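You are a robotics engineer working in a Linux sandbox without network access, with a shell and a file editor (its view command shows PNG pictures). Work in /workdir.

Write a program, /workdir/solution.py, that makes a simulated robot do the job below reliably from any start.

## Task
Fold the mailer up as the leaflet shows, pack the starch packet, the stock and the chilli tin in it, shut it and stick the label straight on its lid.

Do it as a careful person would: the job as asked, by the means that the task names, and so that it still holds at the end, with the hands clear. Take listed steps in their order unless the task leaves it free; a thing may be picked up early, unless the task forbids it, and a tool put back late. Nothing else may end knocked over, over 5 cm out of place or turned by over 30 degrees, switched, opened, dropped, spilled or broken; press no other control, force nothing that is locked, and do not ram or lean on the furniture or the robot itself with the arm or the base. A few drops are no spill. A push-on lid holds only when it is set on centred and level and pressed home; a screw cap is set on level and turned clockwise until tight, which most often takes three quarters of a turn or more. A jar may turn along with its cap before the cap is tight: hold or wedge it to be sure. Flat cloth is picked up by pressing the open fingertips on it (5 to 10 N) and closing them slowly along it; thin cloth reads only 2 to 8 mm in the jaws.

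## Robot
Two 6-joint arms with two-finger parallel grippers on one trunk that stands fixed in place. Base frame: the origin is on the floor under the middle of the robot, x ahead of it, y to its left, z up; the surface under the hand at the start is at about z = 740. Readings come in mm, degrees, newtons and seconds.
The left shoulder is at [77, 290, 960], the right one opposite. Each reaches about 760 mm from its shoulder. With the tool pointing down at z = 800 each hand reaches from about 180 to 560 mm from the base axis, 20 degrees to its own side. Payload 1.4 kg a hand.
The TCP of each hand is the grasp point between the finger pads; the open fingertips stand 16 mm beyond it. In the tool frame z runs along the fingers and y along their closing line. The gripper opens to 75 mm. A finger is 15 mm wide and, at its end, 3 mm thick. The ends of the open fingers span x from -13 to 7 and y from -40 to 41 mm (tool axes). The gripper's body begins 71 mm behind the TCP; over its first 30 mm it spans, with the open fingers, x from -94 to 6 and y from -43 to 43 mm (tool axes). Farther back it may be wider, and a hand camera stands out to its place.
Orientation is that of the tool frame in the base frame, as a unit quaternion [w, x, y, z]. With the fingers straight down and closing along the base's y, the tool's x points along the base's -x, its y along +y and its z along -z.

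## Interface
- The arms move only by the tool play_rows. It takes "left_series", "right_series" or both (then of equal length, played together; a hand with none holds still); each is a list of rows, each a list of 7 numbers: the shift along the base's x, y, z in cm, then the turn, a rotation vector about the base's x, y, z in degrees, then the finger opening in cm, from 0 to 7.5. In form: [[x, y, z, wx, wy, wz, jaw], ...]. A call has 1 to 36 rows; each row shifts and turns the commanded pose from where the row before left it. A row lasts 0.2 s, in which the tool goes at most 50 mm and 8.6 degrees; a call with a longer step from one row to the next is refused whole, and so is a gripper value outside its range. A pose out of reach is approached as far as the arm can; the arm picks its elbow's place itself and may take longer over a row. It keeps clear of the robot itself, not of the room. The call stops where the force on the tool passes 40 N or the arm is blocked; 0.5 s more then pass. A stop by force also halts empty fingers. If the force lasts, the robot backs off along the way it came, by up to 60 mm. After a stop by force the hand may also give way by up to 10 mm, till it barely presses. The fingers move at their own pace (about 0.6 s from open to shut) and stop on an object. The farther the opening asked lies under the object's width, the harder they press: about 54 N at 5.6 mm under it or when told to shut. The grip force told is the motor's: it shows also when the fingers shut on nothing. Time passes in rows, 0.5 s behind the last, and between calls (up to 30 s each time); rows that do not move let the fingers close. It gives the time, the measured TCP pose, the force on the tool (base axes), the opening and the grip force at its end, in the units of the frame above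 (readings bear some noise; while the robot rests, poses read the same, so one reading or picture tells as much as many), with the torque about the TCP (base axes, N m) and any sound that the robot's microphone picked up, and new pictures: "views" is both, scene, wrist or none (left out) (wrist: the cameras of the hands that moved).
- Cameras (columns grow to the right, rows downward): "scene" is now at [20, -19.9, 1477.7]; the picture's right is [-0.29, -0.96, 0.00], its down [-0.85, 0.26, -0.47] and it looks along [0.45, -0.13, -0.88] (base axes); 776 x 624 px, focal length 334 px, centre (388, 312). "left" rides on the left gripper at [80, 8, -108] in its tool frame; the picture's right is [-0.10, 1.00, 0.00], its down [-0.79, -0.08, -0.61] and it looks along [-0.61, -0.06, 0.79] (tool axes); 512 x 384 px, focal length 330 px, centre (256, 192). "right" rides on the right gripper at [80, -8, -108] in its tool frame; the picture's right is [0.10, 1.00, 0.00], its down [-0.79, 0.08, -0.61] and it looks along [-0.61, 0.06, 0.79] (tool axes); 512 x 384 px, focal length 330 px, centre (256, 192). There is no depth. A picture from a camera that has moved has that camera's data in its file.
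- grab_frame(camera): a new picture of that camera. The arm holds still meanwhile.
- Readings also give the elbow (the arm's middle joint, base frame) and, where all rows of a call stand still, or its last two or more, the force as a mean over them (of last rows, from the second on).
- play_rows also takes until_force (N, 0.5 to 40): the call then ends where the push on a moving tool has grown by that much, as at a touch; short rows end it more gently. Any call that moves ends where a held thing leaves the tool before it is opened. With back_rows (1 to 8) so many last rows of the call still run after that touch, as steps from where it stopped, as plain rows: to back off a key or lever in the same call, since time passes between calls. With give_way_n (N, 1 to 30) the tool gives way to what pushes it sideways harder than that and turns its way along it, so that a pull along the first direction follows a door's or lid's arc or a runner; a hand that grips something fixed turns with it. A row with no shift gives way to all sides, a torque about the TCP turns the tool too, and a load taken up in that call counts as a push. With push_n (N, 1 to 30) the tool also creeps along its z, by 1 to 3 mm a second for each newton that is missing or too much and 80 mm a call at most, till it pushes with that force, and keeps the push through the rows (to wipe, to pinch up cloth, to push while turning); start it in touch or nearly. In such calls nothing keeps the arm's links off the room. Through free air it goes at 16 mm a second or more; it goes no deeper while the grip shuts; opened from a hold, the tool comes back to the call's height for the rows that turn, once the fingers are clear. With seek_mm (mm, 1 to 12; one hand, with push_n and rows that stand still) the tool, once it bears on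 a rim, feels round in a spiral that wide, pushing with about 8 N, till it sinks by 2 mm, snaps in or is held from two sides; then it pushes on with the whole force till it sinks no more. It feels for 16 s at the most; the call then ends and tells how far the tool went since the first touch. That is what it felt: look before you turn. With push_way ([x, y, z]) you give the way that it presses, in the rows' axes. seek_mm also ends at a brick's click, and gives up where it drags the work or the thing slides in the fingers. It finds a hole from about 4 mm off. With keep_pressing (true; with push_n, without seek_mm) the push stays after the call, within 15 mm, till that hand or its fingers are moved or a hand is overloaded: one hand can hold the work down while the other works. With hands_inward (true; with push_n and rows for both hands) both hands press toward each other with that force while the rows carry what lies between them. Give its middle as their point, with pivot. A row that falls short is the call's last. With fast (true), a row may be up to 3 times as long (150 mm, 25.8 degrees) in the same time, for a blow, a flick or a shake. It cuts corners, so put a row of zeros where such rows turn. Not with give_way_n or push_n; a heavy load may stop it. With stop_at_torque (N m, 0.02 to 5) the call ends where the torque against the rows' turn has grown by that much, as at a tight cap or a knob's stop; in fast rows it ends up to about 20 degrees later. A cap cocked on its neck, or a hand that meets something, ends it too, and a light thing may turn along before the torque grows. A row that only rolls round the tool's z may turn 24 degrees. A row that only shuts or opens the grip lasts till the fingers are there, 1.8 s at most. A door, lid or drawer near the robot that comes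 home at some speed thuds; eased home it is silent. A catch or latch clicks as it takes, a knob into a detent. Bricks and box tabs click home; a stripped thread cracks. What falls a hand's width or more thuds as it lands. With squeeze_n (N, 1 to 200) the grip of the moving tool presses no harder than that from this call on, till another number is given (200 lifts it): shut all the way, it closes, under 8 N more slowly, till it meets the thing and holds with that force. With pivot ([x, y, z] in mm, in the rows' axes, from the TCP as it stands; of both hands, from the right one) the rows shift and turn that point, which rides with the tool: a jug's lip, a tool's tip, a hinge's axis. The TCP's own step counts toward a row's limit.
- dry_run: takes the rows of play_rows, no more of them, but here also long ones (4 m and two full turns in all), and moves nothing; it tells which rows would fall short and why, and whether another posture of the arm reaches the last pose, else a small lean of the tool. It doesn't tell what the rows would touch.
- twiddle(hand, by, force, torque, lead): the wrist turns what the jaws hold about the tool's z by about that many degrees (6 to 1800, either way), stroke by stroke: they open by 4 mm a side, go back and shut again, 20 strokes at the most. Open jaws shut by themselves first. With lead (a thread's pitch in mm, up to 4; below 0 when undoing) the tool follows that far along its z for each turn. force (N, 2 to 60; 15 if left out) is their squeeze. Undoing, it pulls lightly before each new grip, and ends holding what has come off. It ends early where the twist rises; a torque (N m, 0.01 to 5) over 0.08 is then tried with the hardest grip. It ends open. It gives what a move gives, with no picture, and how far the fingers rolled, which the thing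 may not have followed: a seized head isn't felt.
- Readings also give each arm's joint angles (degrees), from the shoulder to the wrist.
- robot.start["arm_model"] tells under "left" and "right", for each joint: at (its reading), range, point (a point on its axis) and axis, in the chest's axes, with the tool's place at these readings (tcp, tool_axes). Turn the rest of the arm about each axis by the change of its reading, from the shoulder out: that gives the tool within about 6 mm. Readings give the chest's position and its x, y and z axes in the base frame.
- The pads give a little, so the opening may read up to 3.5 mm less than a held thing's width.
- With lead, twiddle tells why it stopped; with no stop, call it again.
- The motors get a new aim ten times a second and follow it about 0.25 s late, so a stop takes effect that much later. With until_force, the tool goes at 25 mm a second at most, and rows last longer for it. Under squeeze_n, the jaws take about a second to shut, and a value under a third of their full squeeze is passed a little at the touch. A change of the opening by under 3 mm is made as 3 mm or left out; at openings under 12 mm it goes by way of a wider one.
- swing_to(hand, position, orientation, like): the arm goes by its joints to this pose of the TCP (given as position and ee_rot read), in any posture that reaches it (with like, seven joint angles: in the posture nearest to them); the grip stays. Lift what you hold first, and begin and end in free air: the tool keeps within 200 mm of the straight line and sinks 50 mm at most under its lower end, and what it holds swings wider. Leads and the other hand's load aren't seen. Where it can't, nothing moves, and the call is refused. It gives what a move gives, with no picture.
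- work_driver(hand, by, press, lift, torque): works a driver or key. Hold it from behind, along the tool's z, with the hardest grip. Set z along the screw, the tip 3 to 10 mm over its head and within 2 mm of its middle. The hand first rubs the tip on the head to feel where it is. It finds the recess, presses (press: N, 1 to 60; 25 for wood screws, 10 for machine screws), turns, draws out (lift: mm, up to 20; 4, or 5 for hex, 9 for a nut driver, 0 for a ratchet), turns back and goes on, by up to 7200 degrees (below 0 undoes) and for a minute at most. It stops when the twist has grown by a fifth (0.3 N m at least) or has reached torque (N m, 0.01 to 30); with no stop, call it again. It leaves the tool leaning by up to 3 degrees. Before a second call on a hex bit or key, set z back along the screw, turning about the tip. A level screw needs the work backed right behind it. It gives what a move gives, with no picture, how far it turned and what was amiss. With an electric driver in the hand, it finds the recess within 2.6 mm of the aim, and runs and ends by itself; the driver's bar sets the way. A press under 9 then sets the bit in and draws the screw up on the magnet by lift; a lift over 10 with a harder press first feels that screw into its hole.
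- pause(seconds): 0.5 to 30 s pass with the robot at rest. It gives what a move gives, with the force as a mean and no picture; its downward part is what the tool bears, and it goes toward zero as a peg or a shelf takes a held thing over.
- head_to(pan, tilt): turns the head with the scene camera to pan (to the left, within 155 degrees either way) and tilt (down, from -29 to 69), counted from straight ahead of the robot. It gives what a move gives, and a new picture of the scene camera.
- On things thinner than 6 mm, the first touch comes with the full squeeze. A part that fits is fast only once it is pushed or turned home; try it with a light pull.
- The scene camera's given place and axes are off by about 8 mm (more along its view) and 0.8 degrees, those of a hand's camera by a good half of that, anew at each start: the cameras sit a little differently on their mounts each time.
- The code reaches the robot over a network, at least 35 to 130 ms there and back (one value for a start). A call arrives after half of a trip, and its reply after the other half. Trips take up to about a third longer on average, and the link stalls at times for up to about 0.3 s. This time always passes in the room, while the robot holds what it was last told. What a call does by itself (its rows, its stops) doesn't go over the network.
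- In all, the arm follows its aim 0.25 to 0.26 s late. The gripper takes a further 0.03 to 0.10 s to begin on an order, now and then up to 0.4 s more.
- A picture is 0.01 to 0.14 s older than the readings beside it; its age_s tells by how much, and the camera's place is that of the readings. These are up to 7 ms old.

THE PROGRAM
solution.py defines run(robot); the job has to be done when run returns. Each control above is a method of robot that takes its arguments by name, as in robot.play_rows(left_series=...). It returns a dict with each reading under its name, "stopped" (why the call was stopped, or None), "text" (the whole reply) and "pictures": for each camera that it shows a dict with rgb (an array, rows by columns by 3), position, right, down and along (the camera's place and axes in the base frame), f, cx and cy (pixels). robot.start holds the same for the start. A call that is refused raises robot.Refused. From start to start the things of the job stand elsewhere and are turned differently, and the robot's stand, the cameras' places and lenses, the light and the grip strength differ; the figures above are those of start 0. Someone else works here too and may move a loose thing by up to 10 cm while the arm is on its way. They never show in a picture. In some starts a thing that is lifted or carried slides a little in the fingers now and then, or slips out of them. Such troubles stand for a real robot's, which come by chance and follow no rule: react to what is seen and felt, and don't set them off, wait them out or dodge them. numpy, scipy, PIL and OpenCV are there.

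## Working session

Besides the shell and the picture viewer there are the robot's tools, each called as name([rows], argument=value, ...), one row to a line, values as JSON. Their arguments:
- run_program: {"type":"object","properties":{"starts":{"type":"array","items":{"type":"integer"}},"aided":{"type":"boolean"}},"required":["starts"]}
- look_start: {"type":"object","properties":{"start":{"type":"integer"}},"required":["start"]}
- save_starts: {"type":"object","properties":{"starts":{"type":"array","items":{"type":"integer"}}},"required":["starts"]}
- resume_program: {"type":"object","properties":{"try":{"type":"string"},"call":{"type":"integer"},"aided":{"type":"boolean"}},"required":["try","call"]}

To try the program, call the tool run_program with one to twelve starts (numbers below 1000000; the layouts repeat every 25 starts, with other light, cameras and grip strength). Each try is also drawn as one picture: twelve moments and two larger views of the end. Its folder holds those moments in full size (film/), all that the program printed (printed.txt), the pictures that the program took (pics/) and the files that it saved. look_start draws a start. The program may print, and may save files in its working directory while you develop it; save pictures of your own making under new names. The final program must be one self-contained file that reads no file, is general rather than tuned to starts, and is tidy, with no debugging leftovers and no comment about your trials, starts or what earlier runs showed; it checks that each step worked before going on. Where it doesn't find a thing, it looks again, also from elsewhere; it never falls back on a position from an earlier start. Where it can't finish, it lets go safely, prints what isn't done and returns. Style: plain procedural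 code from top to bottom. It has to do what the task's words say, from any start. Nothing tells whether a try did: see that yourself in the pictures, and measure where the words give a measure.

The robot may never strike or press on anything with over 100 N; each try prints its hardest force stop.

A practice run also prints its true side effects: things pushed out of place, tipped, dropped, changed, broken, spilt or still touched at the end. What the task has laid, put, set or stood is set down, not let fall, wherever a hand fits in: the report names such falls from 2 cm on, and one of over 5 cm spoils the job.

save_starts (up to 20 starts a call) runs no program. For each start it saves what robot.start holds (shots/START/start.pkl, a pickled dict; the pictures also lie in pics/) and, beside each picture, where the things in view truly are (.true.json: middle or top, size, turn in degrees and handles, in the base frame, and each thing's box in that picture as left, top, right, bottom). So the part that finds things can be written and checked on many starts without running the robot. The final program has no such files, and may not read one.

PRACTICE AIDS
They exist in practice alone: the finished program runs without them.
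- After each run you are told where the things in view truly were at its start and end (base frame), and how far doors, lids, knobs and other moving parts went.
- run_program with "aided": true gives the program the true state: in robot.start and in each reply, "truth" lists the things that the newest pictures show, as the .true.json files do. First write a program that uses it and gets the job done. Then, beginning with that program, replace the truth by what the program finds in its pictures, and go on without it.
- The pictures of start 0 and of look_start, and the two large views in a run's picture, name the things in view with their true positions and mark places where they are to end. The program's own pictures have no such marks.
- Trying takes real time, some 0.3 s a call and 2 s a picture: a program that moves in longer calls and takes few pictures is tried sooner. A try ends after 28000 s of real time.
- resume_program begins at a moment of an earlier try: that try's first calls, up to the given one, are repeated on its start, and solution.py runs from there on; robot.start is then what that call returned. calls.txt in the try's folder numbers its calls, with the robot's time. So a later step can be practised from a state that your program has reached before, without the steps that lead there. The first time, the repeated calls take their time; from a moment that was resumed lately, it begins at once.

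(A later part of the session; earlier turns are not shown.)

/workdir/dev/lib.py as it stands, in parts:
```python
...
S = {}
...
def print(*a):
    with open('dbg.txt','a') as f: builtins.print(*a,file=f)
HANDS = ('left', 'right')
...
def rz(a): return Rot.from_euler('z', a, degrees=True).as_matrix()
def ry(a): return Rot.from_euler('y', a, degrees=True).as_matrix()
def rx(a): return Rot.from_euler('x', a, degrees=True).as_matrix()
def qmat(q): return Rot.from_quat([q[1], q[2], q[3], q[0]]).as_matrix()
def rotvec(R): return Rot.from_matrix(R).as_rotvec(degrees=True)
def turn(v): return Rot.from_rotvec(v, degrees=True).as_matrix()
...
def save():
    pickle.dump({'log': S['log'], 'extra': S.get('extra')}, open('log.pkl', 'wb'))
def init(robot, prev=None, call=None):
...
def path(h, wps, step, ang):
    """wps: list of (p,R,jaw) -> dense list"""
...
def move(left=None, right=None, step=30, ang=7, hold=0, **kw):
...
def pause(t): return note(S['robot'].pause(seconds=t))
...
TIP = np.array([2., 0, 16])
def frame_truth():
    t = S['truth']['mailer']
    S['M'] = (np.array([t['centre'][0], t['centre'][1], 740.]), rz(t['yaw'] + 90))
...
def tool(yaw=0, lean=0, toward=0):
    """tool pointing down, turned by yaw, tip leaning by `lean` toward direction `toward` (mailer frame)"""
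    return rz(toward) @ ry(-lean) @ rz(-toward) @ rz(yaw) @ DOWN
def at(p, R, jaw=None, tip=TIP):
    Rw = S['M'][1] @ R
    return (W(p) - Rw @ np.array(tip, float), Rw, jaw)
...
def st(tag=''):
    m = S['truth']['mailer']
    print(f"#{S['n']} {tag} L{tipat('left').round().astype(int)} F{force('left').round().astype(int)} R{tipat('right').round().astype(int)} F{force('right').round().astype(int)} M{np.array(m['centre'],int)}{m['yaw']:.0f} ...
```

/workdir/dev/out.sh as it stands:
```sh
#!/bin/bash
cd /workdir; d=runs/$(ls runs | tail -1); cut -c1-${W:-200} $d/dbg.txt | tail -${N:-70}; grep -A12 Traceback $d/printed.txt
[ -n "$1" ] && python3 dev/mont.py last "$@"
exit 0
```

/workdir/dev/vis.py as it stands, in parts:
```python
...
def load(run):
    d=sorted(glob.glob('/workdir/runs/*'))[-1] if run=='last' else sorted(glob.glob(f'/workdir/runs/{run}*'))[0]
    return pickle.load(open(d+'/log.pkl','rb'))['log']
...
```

run_program(starts=[2], aided=true)

```text
start 2: the program ran to its end; ended at 69 s after 22 calls; force stops 0; side effects: kit box is still touched; kit box front is still touched; kit box right front ear is still touched; picture: runs/013_start2/film.png
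truly, at the start (base frame, mm): mailer middle [405.0, -50.0, 741.0], turned -97.0 degrees; starch packet middle [488.0, 336.0, 754.0], turned -97.0 degrees; mailer inside top [409.0, -51.0, 743.0], turned -97.0 degrees; stock middle [575.0, 320.0, 754.0], turned -97.0 degrees; chilli tin middle [398.0, 352.0, 754.0], turned -100.0 degrees; label middle [483.0, -454.0, 815.0], turned -75.0 degrees; mailer front wall middle [308.0, -38.0, 741.0], turned to 0.0 degrees (shut 90.0, open 0.0); mailer right front ear middle [292.0, -174.0, 741.0], turned to -0.0 degrees (shut 90.0, open 0.0); mailer left inner wall middle [434.0, 177.0, 741.0], turned to 0.0 degrees (shut 90.0, open 0.0); mailer left front ear middle [327.0, 99.0, 741.0], turned to -0.0 degrees (shut 90.0, open 0.0); mailer left wall top middle [429.0, 138.0, 741.0], turned to 0.0 degrees (shut 90.0, open 0.0); mailer left outer wall middle [424.0, 99.0, 741.0], turned to 0.0 degrees (shut 90.0, open 0.0); mailer right outer wall middle [386.0, -199.0, 741.0], turned to 0.0 degrees (shut 90.0, open 0.0); white goods tray middle [485.0, 337.0, 747.0], turned -100.0 degrees; mailer right wall top middle [381.0, -239.0, 741.0], turned to 0.0 degrees (shut 90.0, open 0.0); mailer back wall middle [502.0, -63.0, 741.0], turned to -0.0 degrees (shut 90.0, open 0.0)
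truly, at the end (base frame, mm): mailer middle [405.0, -50.0, 742.0], turned -97.0 degrees; starch packet middle [488.0, 336.0, 754.0], turned -97.0 degrees; mailer inside top [409.0, -51.0, 743.0], turned -97.0 degrees; chilli tin middle [398.0, 352.0, 754.0], turned -100.0 degrees; mailer left front ear middle [326.0, 97.0, 752.0], turned to 22.7 degrees (shut 90.0, open 0.0); mailer right front ear middle [292.0, -174.0, 741.0], turned to 0.0 degrees (shut 90.0, open 0.0); mailer front wall middle [308.0, -38.0, 741.0], turned to 0.1 degrees (shut 90.0, open 0.0); mailer right outer wall middle [386.0, -199.0, 742.0], turned to 0.0 degrees (shut 90.0, open 0.0); mailer left outer wall middle [424.0, 99.0, 742.0], turned to 0.0 degrees (shut 90.0, open 0.0); mailer left wall top middle [429.0, 138.0, 742.0], turned to -0.0 degrees (shut 90.0, open 0.0); mailer right wall top middle [381.0, -238.0, 742.0], turned to -0.0 degrees (shut 90.0, open 0.0); mailer left inner wall middle [434.0, 177.0, 742.0], turned to -0.0 degrees (shut 90.0, open 0.0); mailer right inner wall middle [376.0, -277.0, 742.0], turned to -0.0 degrees (shut 90.0, open 0.0); mailer right back ear middle [484.0, -199.0, 742.0], turned to -0.0 degrees (shut 90.0, open 0.0); mailer back wall middle [502.0, -62.0, 742.0], turned to -0.1 degrees (shut 90.0, open 0.0); mailer left back ear middle [518.0, 74.0, 742.0], turned to -0.0 degrees (shut 90.0, open 0.0)
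truly, parts that move: mailer front wall turns from 90 (shut) to 0 (open) degrees: 0 at the start, 0 to 0.1 on the way, 0.1 at the end; mailer right front ear turns from 90 (shut) to 0 (open) degrees: -0 at the start, -0 to -0 on the way, 0 at the end; mailer left inner wall turns from 90 (shut) to 0 (open) degrees: 0 at the start, 0 to 0 on the way, -0 at the end; mailer left front ear turns from 90 (shut) to 0 (open) degrees: -0 at the start, -0 to 44.7 on the way, 22.7 at the end; mailer left wall top turns from 90 (shut) to 0 (open) degrees: 0 at the start, 0 to 0 on the way, -0 at the end; mailer left outer wall turns from 90 (shut) to 0 (open) degrees: 0 at the start, 0 to 0 on the way, 0 at the end; mailer right outer wall turns from 90 (shut) to 0 (open) degrees: 0 at the start, 0 to 0 on the way, 0 at the end; mailer right wall top turns from 90 (shut) to 0 (open) degrees: 0 at the start, 0 to 0 on the way, -0 at the end
```

```bash
cd /workdir; W=240 dev/out.sh left -c 4 -s 0.6
```

```text
#1  L[-90 154  24] F[0 1 1] R[-67 -71  16] F[0 0 2] M[405 -50 741]-97,0 
#2  L[-92 154   8] F[-1  1  4] R[-68 -71   2] F[-3 -3 24] M[405 -50 742]-97,0 
#3  L[-95 136   7] F[-2  3  3] R[-68 -71   2] F[-2 -4 23] M[405 -50 742]-97,0 
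#4 a=15 L[-95 136  10] F[ 1  3 -2] R[-68 -71   2] F[-2 -5 24] M[405 -50 742]-97,0 LFE=2
#5 a=30 L[-95 135  19] F[ 1  3 -2] R[-68 -71   2] F[-3 -3 23] M[405 -50 742]-97,0 LFE=11
#6 a=45 L[-95 132  27] F[ 1  3 -2] R[-68 -71   2] F[-3 -3 23] M[405 -50 742]-97,0 LFE=20
#7 a=60 L[-95 128  34] F[ 2  4 -1] R[-68 -71   2] F[-3 -3 24] M[405 -50 742]-97,0 LFE=28
#8 a=75 L[-95 124  40] F[2 6 2] R[-68 -71   2] F[-2 -2 23] M[405 -50 742]-97,0 LFE=36
#9 a=90 L[-96 118  45] F[1 9 3] R[-68 -71   2] F[-2 -3 22] M[405 -50 742]-97,0 LFE=44
#10 top 90 L[-96 118  46] F[2 7 4] R[-68 -71   2] F[-2 -3 23] M[405 -50 742]-97,0 LFE=45
#11  L[-95 131  31] F[0 2 2] R[-68 -71   2] F[-2 -2 23] M[405 -50 742]-97,0 LFE=25
#12 top 105 L[-95 118  46] F[-1  9  6] R[-68 -71   2] F[-2 -4 24] M[405 -50 742]-97,0 LFE=43
#13  L[-92 120  33] F[ 0 -1  2] R[-68 -71   2] F[-3 -2 23] M[405 -50 742]-97,0 LFE=23
#14 top 120 L[-96  68  48] F[ 2 -2 -1] R[-68 -71   2] F[-2 -2 23] M[405 -50 742]-97,0 LFE=23
#15  L[-92 119  33] F[ 1 -1  1] R[-68 -71   2] F[-2 -3 24] M[405 -50 742]-97,0 LFE=23
#16 top 135 L[-92  61  50] F[ 1 -2  1] R[-68 -71   2] F[-1 -3 23] M[405 -50 742]-97,0 LFE=23
#17  L[-92 118  35] F[0 0 2] R[-68 -71   2] F[-2 -2 23] M[405 -50 742]-97,0 LFE=23
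#18 top 150 L[-93  56  44] F[0 0 1] R[-68 -71   2] F[-2 -3 23] M[405 -50 742]-97,0 LFE=23
#19  L[-93 119  33] F[0 0 0] R[-68 -71   2] F[-1 -3 24] M[405 -50 742]-97,0 LFE=23
#20 top 165 L[-91  55  36] F[1 0 1] R[-68 -71   2] F[-2 -3 24] M[405 -50 742]-97,0 LFE=23
#21  L[-93 120  34] F[0 0 1] R[-68 -71   2] F[-1 -2 24] M[405 -50 742]-97,0 LFE=23
#22  L[-93 120  33] F[0 0 1] R[-68 -71   2] F[-1 -2 24] M[405 -50 742]-97,0 LFE=23
/workdir/runs/013_start2 7
```

View /workdir/pics/m.png

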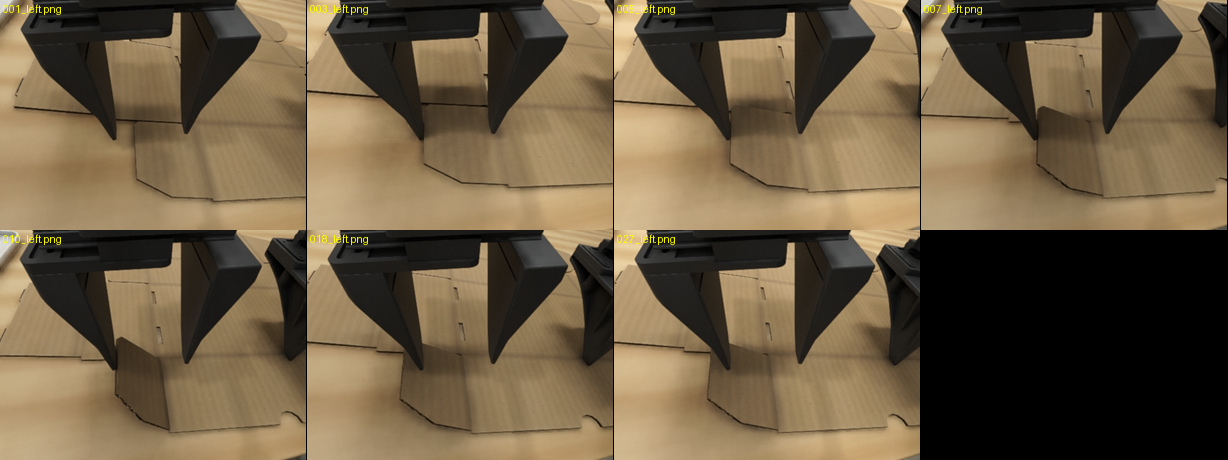

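```bash
cd /workdir; cat > solution.py <<'E'
import sys,re; sys.path.insert(0,'/workdir/dev')
from lib import *
def run(robot):
    init(robot,'013_start2',3)
    try: main(robot)
    finally: save()
def main(robot):
    frame_truth()
    J=50; tip=[2,J/2,16]
    def A(a,r,lean=15): return at([-95,110+r*np.cos(np.radians(a)),1.5+r*np.sin(np.radians(a))],tool(0,lean,-90),J,tip)
    for a,r,l in ((20,40,15),(40,42,25),(55,42,45),(70,38,50),(90,38,50)):
        move(left=[A(a,r,l)],step=3,ang=3,views='wrist'); st(f'a={a}')
    for top in (90,105,120,135,150,165):
        move(left=[A(a,38,50) for a in range(75,top+1,15)],step=6); st(f'top {top}')
        move(left=[A(a,38,50) for a in range(top,29,-15)],step=8,views='wrist' if top in (120,165) else None); st()
    pause(10); st()
E
```

```text
(no output)
```

resume_program(try="013_start2", call=3, aided=true)

```text
start 2: the program ran to its end; ended at 67 s after 18 calls; force stops 0; side effects: kit box is still touched; kit box front is still touched; kit box right front ear is still touched; picture: runs/014_start2/film.png
truly, at the start (base frame, mm): mailer middle [405.0, -50.0, 741.0], turned -97.0 degrees; starch packet middle [488.0, 336.0, 754.0], turned -97.0 degrees; mailer inside top [409.0, -51.0, 743.0], turned -97.0 degrees; stock middle [575.0, 320.0, 754.0], turned -97.0 degrees; chilli tin middle [398.0, 352.0, 754.0], turned -100.0 degrees; label middle [483.0, -454.0, 815.0], turned -75.0 degrees; mailer front wall middle [308.0, -38.0, 741.0], turned to 0.0 degrees (shut 90.0, open 0.0); mailer right front ear middle [292.0, -174.0, 741.0], turned to -0.0 degrees (shut 90.0, open 0.0); mailer left inner wall middle [434.0, 177.0, 741.0], turned to 0.0 degrees (shut 90.0, open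 0.0); mailer left front ear middle [327.0, 99.0, 741.0], turned to -0.0 degrees (shut 90.0, open 0.0); mailer left wall top middle [429.0, 138.0, 741.0], turned to 0.0 degrees (shut 90.0, open 0.0); mailer left outer wall middle [424.0, 99.0, 741.0], turned to 0.0 degrees (shut 90.0, open 0.0); mailer right outer wall middle [386.0, -199.0, 741.0], turned to 0.0 degrees (shut 90.0, open 0.0); white goods tray middle [485.0, 337.0, 747.0], turned -100.0 degrees; mailer right wall top middle [381.0, -239.0, 741.0], turned to 0.0 degrees (shut 90.0, open 0.0); mailer back wall middle [502.0, -63.0, 741.0], turned to -0.0 degrees (shut 90.0, open 0.0)
truly, at the end (base frame, mm): mailer middle [405.0, -50.0, 742.0], turned -97.0 degrees; starch packet middle [488.0, 336.0, 754.0], turned -97.0 degrees; mailer inside top [409.0, -51.0, 743.0], turned -97.0 degrees; chilli tin middle [398.0, 352.0, 754.0], turned -100.0 degrees; mailer left front ear middle [327.0, 99.0, 742.0], turned to -0.0 degrees (shut 90.0, open 0.0); mailer right front ear middle [292.0, -174.0, 741.0], turned to 0.0 degrees (shut 90.0, open 0.0); mailer front wall middle [308.0, -38.0, 741.0], turned to 0.1 degrees (shut 90.0, open 0.0); mailer right outer wall middle [386.0, -199.0, 742.0], turned to 0.0 degrees (shut 90.0, open 0.0); mailer left outer wall middle [424.0, 99.0, 742.0], turned to -0.0 degrees (shut 90.0, open 0.0); mailer left wall top middle [429.0, 138.0, 742.0], turned to -0.0 degrees (shut 90.0, open 0.0); mailer right wall top middle [381.0, -238.0, 742.0], turned to -0.0 degrees (shut 90.0, open 0.0); mailer left inner wall middle [434.0, 177.0, 742.0], turned to -0.0 degrees (shut 90.0, open 0.0); mailer right inner wall middle [376.0, -277.0, 742.0], turned to -0.0 degrees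 (shut 90.0, open 0.0); mailer right back ear middle [484.0, -199.0, 742.0], turned to -0.0 degrees (shut 90.0, open 0.0); mailer back wall middle [502.0, -62.0, 742.0], turned to -0.1 degrees (shut 90.0, open 0.0); mailer left back ear middle [518.0, 74.0, 742.0], turned to -0.0 degrees (shut 90.0, open 0.0)
truly, parts that move: mailer front wall turns from 90 (shut) to 0 (open) degrees: 0 at the start, 0 to 0.1 on the way, 0.1 at the end; mailer right front ear turns from 90 (shut) to 0 (open) degrees: -0 at the start, -0 to -0 on the way, 0 at the end; mailer left inner wall turns from 90 (shut) to 0 (open) degrees: 0 at the start, 0 to 0 on the way, -0 at the end; mailer left front ear turns from 90 (shut) to 0 (open) degrees: -0 at the start, -0 to 5.4 on the way, -0 at the end; mailer left wall top turns from 90 (shut) to 0 (open) degrees: 0 at the start, 0 to 0 on the way, -0 at the end; mailer left outer wall turns from 90 (shut) to 0 (open) degrees: 0 at the start, 0 to 0 on the way, -0 at the end; mailer right outer wall turns from 90 (shut) to 0 (open) degrees: 0 at the start, 0 to 0 on the way, 0 at the end; mailer right wall top turns from 90 (shut) to 0 (open) degrees: 0 at the start, 0 to 0 on the way, -0 at the end
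```

```bash
cd /workdir; W=240 dev/out.sh left -c 4 -s 0.6
```

```text
#4 a=20 L[-95 136  13] F[ 1  2 -1] R[-68 -71   2] F[-2 -3 23] M[405 -50 742]-97,0 LFE=5
#5 a=40 L[-94 123  35] F[ 3  0 -2] R[-68 -71   2] F[-3 -4 24] M[405 -50 742]-97,0 
#6 a=55 L[-94 116  55] F[0 0 0] R[-68 -71   2] F[-1 -3 24] M[405 -50 742]-97,0 
#7 a=70 L[-95 107  57] F[-1  0  1] R[-68 -71   2] F[-2 -3 23] M[405 -50 742]-97,0 
#8 a=90 L[-94  94  59] F[ 1  1 -1] R[-68 -71   2] F[-3 -3 23] M[405 -50 742]-97,0 
#9 top 90 L[-94  95  59] F[2 0 0] R[-68 -71   2] F[-3 -3 24] M[405 -50 742]-97,0 
#10  L[-94 127  41] F[-1  0  1] R[-68 -71   2] F[-3 -2 23] M[405 -50 742]-97,0 
#11 top 105 L[-96  83  58] F[ 1  0 -1] R[-68 -71   2] F[-2 -2 23] M[405 -50 742]-97,0 
#12  L[-95 126  40] F[-3 -1  2] R[-68 -71   2] F[-2 -3 23] M[405 -50 742]-97,0 
#13 top 120 L[-94  75  57] F[2 1 1] R[-68 -71   2] F[-2 -4 23] M[405 -50 742]-97,0 
#14  L[-95 127  41] F[-1  0  1] R[-68 -71   2] F[-2 -4 23] M[405 -50 742]-97,0 
#15 top 135 L[-94  67  52] F[1 2 2] R[-68 -71   2] F[-1 -3 23] M[405 -50 742]-97,0 
#16  L[-95 126  41] F[-2  0  2] R[-68 -71   2] F[-2 -3 24] M[405 -50 742]-97,0 
#17 top 150 L[-97  60  43] F[-1  1  1] R[-68 -71   2] F[ 0 -3 23] M[405 -50 742]-97,0 
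#18  L[-95 125  40] F[-1  0  1] R[-68 -71   2] F[-3 -2 24] M[405 -50 742]-97,0 
#19 top 165 L[-95  56  34] F[-1  2  0] R[-68 -71   2] F[-2 -2 24] M[405 -50 742]-97,0 
#20  L[-94 124  41] F[-2  0  2] R[-68 -71   2] F[-1 -3 23] M[405 -50 742]-97,0 
#21  L[-94 124  41] F[-2 -1  1] R[-68 -71   2] F[-2 -3 24] M[405 -50 742]-97,0 
/workdir/runs/014_start2 8
```

View /workdir/pics/m.png

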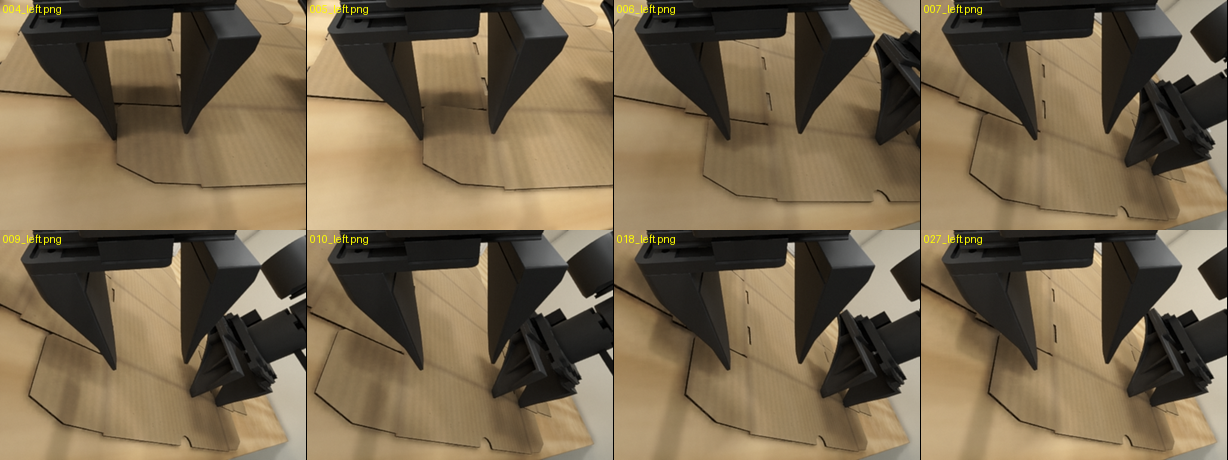

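```bash
cd /workdir; cat > dev/fitkin.py <<'E'
import sys; sys.path.insert(0,'/workdir/dev')
from vis import *
from scipy.optimize import least_squares
np.set_printoptions(precision=3)
D=[]
for f in sorted(glob.glob('/workdir/runs/*/log.pkl')):
    for e in pickle.load(open(f,'rb'))['log']:
        r=e['r']
        if 'left_position' not in r: continue
        for h in HANDS:
            D.append((h,np.delete(r[h+'_joint angles'],2),np.array(r[h+'_position']),qmat(r[h+'_ee_rot']),e['cmd'][h],np.array(r[h+'_wrist_force']),np.array(r[h+'_ft_torque']),f))
for s in range(25):
    r=pickle.load(open(f'/workdir/shots/{s}/start.pkl','rb'))
    for h in HANDS: D.append((h,np.delete(r[h+'_joint angles'],2),np.array(r[h+'_position']),qmat(r[h+'_ee_rot']),None,None,None,''))
m=pickle.load(open('/workdir/shots/0/start.pkl','rb'))['arm_model']
def fk(h,q,P):
    s=1 if h=='left' else -1
    R=rz(-s*q[0]); p=np.array([P[0],s*P[1],P[2]])+R@[P[3],0,0]
    R=R@ry(q[1]); p=p+R@[0,0,P[4]]
    R=R@ry(q[2]); p=p+R@[P[5],0,P[6]]
    R=R@ry(q[3]); p=p+R@[P[7],0,P[8]]
    R=R@rx(s*(q[4]-90)); 
    R=R@rz(-s*q[5]); p=p+R@[P[9],0,P[10]]
    return p,R
for h in HANDS:
    q=np.delete(m[h]['at'],2)
    print(fk(h,q,np.zeros(11))[1], m[h]['tool_axes'])
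    s=1 if h=='left' else -1
    pts=np.array(m[h]['point']+[m[h]['tcp']])
    R=rz(-s*q[0]); print(R.T@(pts[1]-pts[0])); R=R@ry(q[1]); print(R.T@(pts[3]-pts[1]));R=R@ry(q[2]); print(R.T@(pts[4]-pts[3]));R=R@ry(q[3]); print(R.T@(pts[5]-pts[4]),R.T@m[h]['axis'][5],R.T@m[h]['axis'][6],R.T@(pts[6]-pts[5]),R.T@(pts[7]-pts[6]))
pickle.dump(D,open('/workdir/dev/D.pkl','wb'))
E
python3 dev/fitkin.py
```

```text
[[-1.     0.005  0.006]
 [ 0.005  1.     0.005]
 [-0.006  0.005 -1.   ]] [[-1.0, 0.0046, 0.0013], [0.0046, 1.0, -0.0083], [-0.0013, -0.0083, -1.0]]
[19.982 -0.028 40.9  ]
[  0.006  -0.008 264.045]
[-59.96    0.015 245.065]
[-39.472   0.018  74.017] [-1.  0. -0.] [ 0.     0.008 -1.   ] [39.51  -0.315 35.283] [ 38.2   -22.71  130.787]
[[-1.     0.002  0.006]
 [ 0.002  1.    -0.005]
 [-0.006 -0.005 -1.   ]] [[-1.0, 0.0016, -0.0001], [0.0016, 1.0, 0.0075], [0.0001, 0.0076, -1.0]]
[20.053  0.055 40.9  ]
[ -0.084  -0.056 263.987]
[-59.988   0.055 245.092]
[-39.478  -0.043  74.024] [ 1. -0.  0.] [-0.     0.007  1.   ] [39.517  0.235 35.276] [ 40.167  18.887 130.874]
```

```bash
cd /workdir; cat > dev/fitkin2.py <<'E'
import sys; sys.path.insert(0,'/workdir/dev')
from vis import *
from scipy.optimize import least_squares
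np.set_printoptions(precision=3)
D=pickle.load(open('/workdir/dev/D.pkl','rb'))
def fk(h,q,P,jac=False):
    s=1 if h=='left' else -1
    p=np.array([P[0],s*P[1],P[2]]); R=np.eye(3); O=[];A=[]
    for a,ax,off in zip(q-[0,0,0,0,90,0],([0,0,-s],[0,1,0],[0,1,0],[0,1,0],[-s,0,0],[0,0,-s]),([P[3],0,0],[0,0,P[4]],[P[5],0,P[6]],[0,0,P[7]],[0,0,0],[P[8],0,P[9]])):
        O.append(p);A.append(R@ax)
        R=R@turn(np.array(ax)*a); p=p+R@off
    if jac: return np.vstack([np.cross(A,(p-np.array(O))/1000).T,np.array(A).T])
    return p,R
P0=[60,300,960,20,264,-60,245,74,44.4,166]
def res(P): return np.concatenate([np.r_[fk(d[0],d[1],P)[0]-d[2],rotvec(fk(d[0],d[1],P)[1]@d[3].T)] for d in D[::3]])
r=res(P0).reshape(-1,6); print(r.std(0),np.abs(r).max(0))
o=least_squares(res,P0); print(o.x); r=o.fun.reshape(-1,6); print(r.std(0),np.abs(r).max(0))
P=o.x
X=[];Y=[]
for d in D:
    if d[4] is None or '005_' in d[7]: continue
    h,q,p,R,(c,C),F,T,f=d
    o=least_squares(lambda x:np.r_[fk(h,x,P)[0]-c,5*rotvec(fk(h,x,P)[1]@C.T)],q)
    o2=least_squares(lambda x:np.r_[fk(h,x,P)[0]-p,5*rotvec(fk(h,x,P)[1]@R.T)],q)
    X.append(np.radians(o2.x-o.x)); Y.append(fk(h,q,P,True).T@np.r_[F,T])
X=np.array(X);Y=np.array(Y)
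for j in range(6):
    k=X[:,j]@Y[:,j]/(X[:,j]@X[:,j]); print(j,k,np.std(Y[:,j]-k*X[:,j]),np.std(Y[:,j]),np.degrees(np.percentile(X[:,j],[0,10,50,90,100])))
E
python3 dev/fitkin2.py
```

```text
[0.295 0.3   0.253 0.064 0.066 0.052] [1.203 0.901 0.727 0.177 0.183 0.165]
[ 59.994 300.035 959.809  20.113 263.791 -60.094 244.91   73.77   43.924 166.301]
[0.253 0.233 0.237 0.064 0.066 0.052] [0.74  0.737 0.532 0.177 0.183 0.165]
0 69.65193869866522 0.39745613239411764 0.7227371122000075 [-2.249 -0.891 -0.17   0.286  0.994]
1 55.87004064749366 1.5197675584258326 2.6206047772516814 [-5.785 -5.039 -0.938  0.898  1.787]
2 54.71958076203493 0.549451898918498 1.0014247723026417 [-2.104 -1.74  -0.563  0.505  2.44 ]
3 12.971288549339237 0.49889965708071443 0.8290647434581995 [-5.127 -0.47   1.038  6.944  7.845]
4 12.697879370812393 0.1679573603413773 0.2908459663475346 [-2.571 -0.66  -0.278  1.376  8.629]
5 7.549344744991907 0.08582092794074005 0.10998060733555749 [-2.164 -0.876 -0.293  0.281  6.383]
```

```bash
cd /workdir; cat >> dev/fitkin2.py <<'E'
F=[d for d in D if not(d[4] is None or '005_' in d[7])]
for j in range(6):
    m=np.abs(X[:,j])>np.radians(0.8 if j<3 else 1.3)
    print(j,m.sum(),np.percentile(Y[m,j]/X[m,j],[10,25,50,75,90]))
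seen=set()
for d,x,y in zip(F,X,Y):
    key=(d[0],d[7],tuple(d[4][0].round()))
    if key in seen or np.linalg.norm(d[5])<5: continue
    seen.add(key)
    print(d[0][0],d[7][14:17],np.degrees(x).round(1),y.round(2),d[5].round(0),d[6])
E
python3 dev/fitkin2.py | tail -n +10 | cut -c1-170 | awk 'NR<7 || NR%2==0' | head -36
```

```text
0 52 [56.383 77.99  84.189 88.207 97.218]
1 326 [-0.687  7.671 63.938 71.232 73.679]
2 220 [33.689 49.467 57.47  66.544 72.881]
3 243 [ 1.97  11.878 13.999 16.281 18.131]
4 53 [ 9.037 12.199 15.418 17.996 23.728]
5 11 [ 0.52   1.225  9.336  9.977 11.438]
l 004 [ 0.2 -1.3 -0.8  1.6 -0.  -0. ] [ 0.1  -1.49 -0.32  0.5  -0.11 -0.05] [-1.  1.  5.] [ 0.03 -0.01 -0.02]
l 004 [ 0.2 -2.4 -0.9  2.7 -0.1  0.1] [ 0.04 -2.68 -0.47  0.98 -0.19 -0.05] [-2.  2.  9.] [0.02 0.   0.01]
l 004 [ 0.  -3.4 -1.1  3.9 -0.5 -0.1] [-0.34 -4.04 -1.28  0.95 -0.15 -0.05] [-1.  2. 12.] [-0.01 -0.02  0.03]
r 006 [-0.5 -3.  -0.6  3.2 -0.8 -0.2] [-0.73 -2.7  -0.73  0.6  -0.24  0.01] [-1. -3.  9.] [-0.08  0.06  0.03]
r 007 [-0.7 -3.  -0.6  3.4 -0.4 -0.5] [-0.63 -3.46 -0.86  0.8  -0.42 -0.03] [-2. -3. 12.] [-0.06  0.01  0.08]
r 008 [-0.2 -4.4 -1.3  5.5 -0.3 -0.3] [-0.44 -4.85 -0.98  1.78  0.05 -0.14] [-3. -3. 15.] [-0.29  0.03 -0.02]
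l 008 [-1.4  0.6 -1.  -0.1  2.4 -0.9] [-2.1  -0.56 -1.39 -0.93  0.71 -0.19] [ 4.  4. -1.] [-0.02  0.05  0.  ]
l 008 [-1.7 -0.5 -1.7  1.4  1.1 -0.4] [-2.51 -1.77 -1.43 -0.33  0.52 -0.16] [3. 6. 3.] [ 0.15  0.   -0.1 ]
l 008 [-1.6  0.4 -1.   0.   1.6 -0.5] [-2.71 -0.73 -1.71 -1.1   0.75 -0.2 ] [ 5.  6. -1.] [0.02 0.02 0.01]
l 008 [-1.3  1.  -0.3 -1.3  2.4 -0.8] [-1.95  0.16 -0.53 -0.58  0.72 -0.25] [ 2.  5. -2.] [-0.02 -0.06  0.  ]
r 009 [-0.2 -4.4 -1.3  5.5 -0.3 -0.3] [-0.44 -4.85 -0.98  1.78  0.05 -0.14] [-3. -3. 15.] [-0.29  0.03 -0.02]
l 009 [-1.4  0.6 -1.  -0.1  2.4 -0.9] [-2.1  -0.56 -1.39 -0.93  0.71 -0.19] [ 4.  4. -1.] [-0.02  0.05  0.  ]
l 009 [-1.7 -0.5 -1.7  1.4  1.1 -0.4] [-2.51 -1.77 -1.43 -0.33  0.52 -0.16] [3. 6. 3.] [ 0.15  0.   -0.1 ]
l 009 [-1.6  0.4 -1.   0.   1.6 -0.5] [-2.71 -0.73 -1.71 -1.1   0.75 -0.2 ] [ 5.  6. -1.] [0.02 0.02 0.01]
l 009 [-1.3  1.  -0.3 -1.3  2.4 -0.8] [-1.95  0.16 -0.53 -0.58  0.72 -0.25] [ 2.  5. -2.] [-0.02 -0.06  0.  ]
r 009 [ 0.  -2.9 -1.1  4.7 -0.5  0.2] [ 0.15 -3.83 -1.15  1.03 -0.2   0.03] [-2. -0. 12.] [-0.17 -0.02 -0.06]
l 009 [ 0.3 -0.4 -0.4  0.   0.6  0.1] [1.3  0.45 1.12 0.66 0.11 0.08] [-5. -2.  1.] [0.   0.01 0.  ]
r 010 [-0.2 -4.4 -1.3  5.5 -0.3 -0.3] [-0.44 -4.85 -0.98  1.78  0.05 -0.14] [-3. -3. 15.] [-0.29  0.03 -0.02]
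l 010 [-1.4  0.6 -1.  -0.1  2.4 -0.9] [-2.1  -0.56 -1.39 -0.93  0.71 -0.19] [ 4.  4. -1.] [-0.02  0.05  0.  ]
l 010 [-1.7 -0.5 -1.7  1.4  1.1 -0.4] [-2.51 -1.77 -1.43 -0.33  0.52 -0.16] [3. 6. 3.] [ 0.15  0.   -0.1 ]
l 010 [-1.6  0.4 -1.   0.   1.6 -0.5] [-2.71 -0.73 -1.71 -1.1   0.75 -0.2 ] [ 5.  6. -1.] [0.02 0.02 0.01]
l 010 [-1.3  1.  -0.3 -1.3  2.4 -0.8] [-1.95  0.16 -0.53 -0.58  0.72 -0.25] [ 2.  5. -2.] [-0.02 -0.06  0.  ]
l 010 [-1.4  0.9 -1.1 -0.   2.7 -1.1] [-2.12 -0.41 -0.98 -0.69  0.66 -0.21] [ 3.  5. -0.] [ 0.06 -0.08  0.01]
l 010 [-0.9 -1.3 -0.   0.1 -0.3  3.2] [-1.93 -1.03 -0.97 -0.15 -0.29  0.03] [3. 4. 2.] [-0.08  0.    0.  ]
r 012 [-0.2 -5.  -1.7  6.8 -0.4 -0.5] [ 0.17 -6.19 -1.87  1.69 -0.29 -0.14] [-3. -2. 21.] [-0.39 -0.05  0.05]
l 012 [-1.3  0.3 -0.4  0.1  2.7 -0.4] [-2.12 -0.2  -0.95 -0.53  0.9  -0.19] [ 4.  5. -1.] [0.07 0.02 0.  ]
l 013 [-1.4  0.1  0.5  2.1  4.9 -1.7] [-1.97 -0.28  0.28  0.35  1.05 -0.35] [2. 6. 2.] [ 0.07 -0.11 -0.07]
l 013 [-1.8 -0.7 -0.8  6.4  8.6 -2.2] [-2.28 -1.1   0.87  1.36  1.31 -0.32] [-1.  9.  6.] [ 0.44 -0.19  0.03]
```

```bash
cd /workdir
cat >> dev/lib.py <<'E'
STIFF = np.array([80., 72, 65, 13, 13, 10])
QMIN = np.array([-148., -88, 2, -88, 2, -118]); QMAX = np.array([173., 118, 175, 88, 178, 118])
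LINKS = np.array([[20.1, 0, 0], [0, 0, 263.8], [-60.1, 0, 244.9], [0, 0, 73.8], [0, 0, 0], [43.9, 0, 166.3]])
def rod(ax, a):
    x, y, z = ax; c, s = np.cos(a), np.sin(a)
    K = np.array([[0, -z, y], [z, 0, -x], [-y, x, 0]])
    return np.eye(3) + s * K + (1 - c) * K @ K
def fk(h, q):
    s = 1 if h == 'left' else -1
    p, R, O, A = np.array([60., s * 300, 959.8]), np.eye(3), [], []
    for a, ax, off in zip(np.radians(q - [0, 0, 0, 0, 90, 0]), ([0, 0, -s], [0, 1, 0], [0, 1, 0], [0, 1, 0], [-s, 0, 0], [0, 0, -s]), LINKS):
        O.append(p); A.append(R @ ax)
        R = R @ rod(ax, a); p = p + R @ off
    return p, R, np.array(O), np.array(A)
def ik(h, p, R):
    s = 1 if h == 'left' else -1
    w = p - R @ LINKS[5] - [60, s * 300, 959.8]
    q1 = np.arctan2(w[1], w[0])
    L = rod([0, 0, 1], -q1) @ R
    z = L[:, 2]
    pitch = np.arctan2(z[0], z[2]) % (2 * np.pi)
    q5 = np.arcsin(np.clip(z[1], -1, 1))
    rest = rod([1, 0, 0], q5) @ rod([0, 1, 0], -pitch) @ L
    q6 = np.arctan2(rest[1, 0], rest[0, 0])
    a = np.hypot(w[0], w[1]) - 20.1 - 73.8 * np.sin(pitch); b = w[2] - 73.8 * np.cos(pitch)
    l1, l2, d = 263.8, np.hypot(60.1, 244.9), np.hypot(a, b)
    bend = np.arccos(np.clip((d * d - l1 * l1 - l2 * l2) / (2 * l1 * l2), -1, 1))
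    q2 = np.arctan2(a, b) - np.arctan2(l2 * np.sin(bend), l1 + l2 * np.cos(bend))
    q3 = bend + np.arctan2(60.1, 244.9)
    return np.degrees([-s * q1, q2, q3, pitch - q2 - q3, np.pi / 2 + s * q5, -s * q6])
def pushing(h, w, F, tip=TIP):
    """commanded pose that holds pose w while the tip pushes with F (mailer frame)"""
    q = ik(h, w[0], w[1]); p, R, O, A = fk(h, q)
    tau = np.cross(A, (p + R @ np.array(tip, float) - O) / 1000) @ (S['M'][1] @ np.array(F, float))
    p2, R2 = fk(h, q + np.degrees(tau / STIFF))[:2]
    return (w[0] + p2 - p, R2 @ R.T @ w[1], w[2])
def cs(a): return np.cos(np.radians(a)), np.sin(np.radians(a))
E
python3 - <<'E'
import sys; sys.path.insert(0,'/workdir/dev')
from vis import *
D=pickle.load(open('/workdir/dev/D.pkl','rb'))
print(np.abs([ik(d[0],d[2],d[3])-d[1] for d in D]).max(0))
E
cat > solution.py <<'E'
import sys,re; sys.path.insert(0,'/workdir/dev')
from lib import *
def run(robot):
    init(robot,'013_start2',3)
    try: main(robot)
    finally: save()
def main(robot):
    frame_truth()
    J=50; tip=[2,J/2,16]
    def A(a,r,lean=15,N=0,T=0):
        c,s=cs(a)
        return pushing('left',at([-95,110+r*c,1.5+r*s],tool(0,lean,-90),J,tip),[0,-N*c-T*s,-N*s+T*c],tip)
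    move(left=[A(0,54,15,7,-2),A(0,54,15,7,1)]+[A(a,r,l,N,2) for a,r,l,N in ((10,54,15,7),(20,54,15,7),(30,54,20,6),(40,54,30,5),(50,52,45,3),(55,42,50,1))],step=4,ang=3,views='wrist'); st()
    move(left=[A(70,40,50,0,2),A(90,40,50,0,2)],step=4,views='wrist'); st()
    if S['truth']['mailer left front ear']['now']<40: return
    for top in (90,105,120,135,150,165):
        move(left=[A(a,40,50,0,2) for a in range(75,top+1,15)],step=6); st(f'top {top}')
        move(left=[A(a,40,50) for a in range(top,29,-15)],step=8,views='wrist' if top in (120,165) else None); st()
    pause(10); st()
E
```

```text
[0.1 0.2 0.3 0.4 0.1 0.2]
```

resume_program(try="013_start2", call=3, aided=true)

```text
start 2: the program ran to its end; ended at 68 s after 15 calls; force stops 0; side effects: kit box is still touched; kit box front is still touched; kit box right front ear is still touched; kit box left front ear is still touched; picture: runs/015_start2/film.png
truly, at the start (base frame, mm): mailer middle [405.0, -50.0, 741.0], turned -97.0 degrees; starch packet middle [488.0, 336.0, 754.0], turned -97.0 degrees; mailer inside top [409.0, -51.0, 743.0], turned -97.0 degrees; stock middle [575.0, 320.0, 754.0], turned -97.0 degrees; chilli tin middle [398.0, 352.0, 754.0], turned -100.0 degrees; label middle [483.0, -454.0, 815.0], turned -75.0 degrees; mailer front wall middle [308.0, -38.0, 741.0], turned to 0.0 degrees (shut 90.0, open 0.0); mailer right front ear middle [292.0, -174.0, 741.0], turned to -0.0 degrees (shut 90.0, open 0.0); mailer left inner wall middle [434.0, 177.0, 741.0], turned to 0.0 degrees (shut 90.0, open 0.0); mailer left front ear middle [327.0, 99.0, 741.0], turned to -0.0 degrees (shut 90.0, open 0.0); mailer left wall top middle [429.0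, 138.0, 741.0], turned to 0.0 degrees (shut 90.0, open 0.0); mailer left outer wall middle [424.0, 99.0, 741.0], turned to 0.0 degrees (shut 90.0, open 0.0); mailer right outer wall middle [386.0, -199.0, 741.0], turned to 0.0 degrees (shut 90.0, open 0.0); white goods tray middle [485.0, 337.0, 747.0], turned -100.0 degrees; mailer right wall top middle [381.0, -239.0, 741.0], turned to 0.0 degrees (shut 90.0, open 0.0); mailer back wall middle [502.0, -63.0, 741.0], turned to -0.0 degrees (shut 90.0, open 0.0)
truly, at the end (base frame, mm): mailer middle [405.0, -50.0, 742.0], turned -97.0 degrees; starch packet middle [488.0, 336.0, 754.0], turned -97.0 degrees; mailer inside top [409.0, -51.0, 743.0], turned -97.0 degrees; chilli tin middle [398.0, 352.0, 754.0], turned -100.0 degrees; mailer left front ear middle [323.0, 72.0, 769.0], turned to 88.0 degrees (shut 90.0, open 0.0); mailer right front ear middle [292.0, -174.0, 741.0], turned to 0.0 degrees (shut 90.0, open 0.0); mailer front wall middle [308.0, -38.0, 741.0], turned to 0.1 degrees (shut 90.0, open 0.0); mailer right outer wall middle [386.0, -199.0, 742.0], turned to 0.0 degrees (shut 90.0, open 0.0); mailer left outer wall middle [424.0, 99.0, 742.0], turned to 0.0 degrees (shut 90.0, open 0.0); mailer left wall top middle [429.0, 138.0, 742.0], turned to -0.0 degrees (shut 90.0, open 0.0); mailer right wall top middle [381.0, -238.0, 742.0], turned to -0.0 degrees (shut 90.0, open 0.0); mailer left inner wall middle [434.0, 177.0, 742.0], turned to -0.0 degrees (shut 90.0, open 0.0); mailer right inner wall middle [376.0, -277.0, 742.0], turned to -0.0 degrees (shut 90.0, open 0.0); mailer right back ear middle [484.0, -199.0, 742.0], turned to -0.0 degrees (shut 90.0, open 0.0); mailer back wall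 middle [502.0, -63.0, 742.0], turned to -0.1 degrees (shut 90.0, open 0.0); mailer left back ear middle [518.0, 74.0, 742.0], turned to -0.0 degrees (shut 90.0, open 0.0)
truly, parts that move: mailer front wall turns from 90 (shut) to 0 (open) degrees: 0 at the start, 0 to 0.1 on the way, 0.1 at the end; mailer right front ear turns from 90 (shut) to 0 (open) degrees: -0 at the start, -0 to -0 on the way, 0 at the end; mailer left inner wall turns from 90 (shut) to 0 (open) degrees: 0 at the start, 0 to 0 on the way, -0 at the end; mailer left front ear turns from 90 (shut) to 0 (open) degrees: -0 at the start, -0 to 170.6 on the way, 88 at the end; mailer left wall top turns from 90 (shut) to 0 (open) degrees: 0 at the start, 0 to 0 on the way, -0 at the end; mailer left outer wall turns from 90 (shut) to 0 (open) degrees: 0 at the start, 0 to 0 on the way, 0 at the end; mailer right outer wall turns from 90 (shut) to 0 (open) degrees: 0 at the start, 0 to 0 on the way, 0 at the end; mailer right wall top turns from 90 (shut) to 0 (open) degrees: 0 at the start, 0 to 0 on the way, -0 at the end
```

```bash
cd /workdir; W=240 dev/out.sh left -c 4 -s 0.6
```

```text
#4  L[-94 121  72] F[1 7 8] R[-68 -71   2] F[-2 -3 23] M[405 -50 742]-97,0 LFE=57
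#5  L[-92  91  68] F[1 2 2] R[-68 -71   2] F[-2 -4 23] M[405 -50 742]-97,0 LFE=92
#6 top 90 L[-94  92  67] F[-1  2  1] R[-68 -71   2] F[-1 -2 23] M[405 -50 742]-97,0 LFE=89
#7  L[-94 129  42] F[-3  0  2] R[-68 -71   2] F[-2 -3 24] M[405 -50 742]-97,0 LFE=46
#8 top 105 L[-97  84  59] F[-1  2 -1] R[-68 -71   2] F[-2 -3 23] M[405 -50 742]-97,0 LFE=102
#9  L[-96 128  43] F[0 0 0] R[-68 -71   2] F[-2 -2 23] M[405 -50 742]-97,0 LFE=51
#10 top 120 L[-95  75  58] F[-1  1  1] R[-68 -71   2] F[-2 -3 24] M[405 -50 742]-97,0 LFE=117
#11  L[-96 128  42] F[-1 -1  1] R[-68 -71   2] F[-2 -2 23] M[405 -50 742]-97,0 LFE=59
#12 top 135 L[-97  67  51] F[-2  1  4] R[-68 -71   2] F[-1 -2 24] M[405 -50 742]-97,0 LFE=133
#13  L[-96 128  42] F[-2 -1  2] R[-68 -71   2] F[-2 -2 24] M[405 -50 742]-97,0 LFE=68
#14 top 150 L[-96  61  45] F[-2  1  3] R[-68 -71   2] F[-2 -2 23] M[405 -50 742]-97,0 LFE=151
#15  L[-94 128  43] F[ 0 -1  1] R[-68 -71   2] F[-2 -2 24] M[405 -50 742]-97,0 LFE=78
#16 top 165 L[-97  57  34] F[0 0 2] R[-68 -71   2] F[-2 -2 24] M[405 -50 742]-97,0 LFE=171
#17  L[-95 128  44] F[-2  0  2] R[-68 -71   2] F[-1 -3 24] M[405 -50 742]-97,0 LFE=88
#18  L[-95 128  44] F[-2  0  2] R[-68 -71   2] F[-1 -2 24] M[405 -50 742]-97,0 LFE=88
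/workdir/runs/015_start2 5
```

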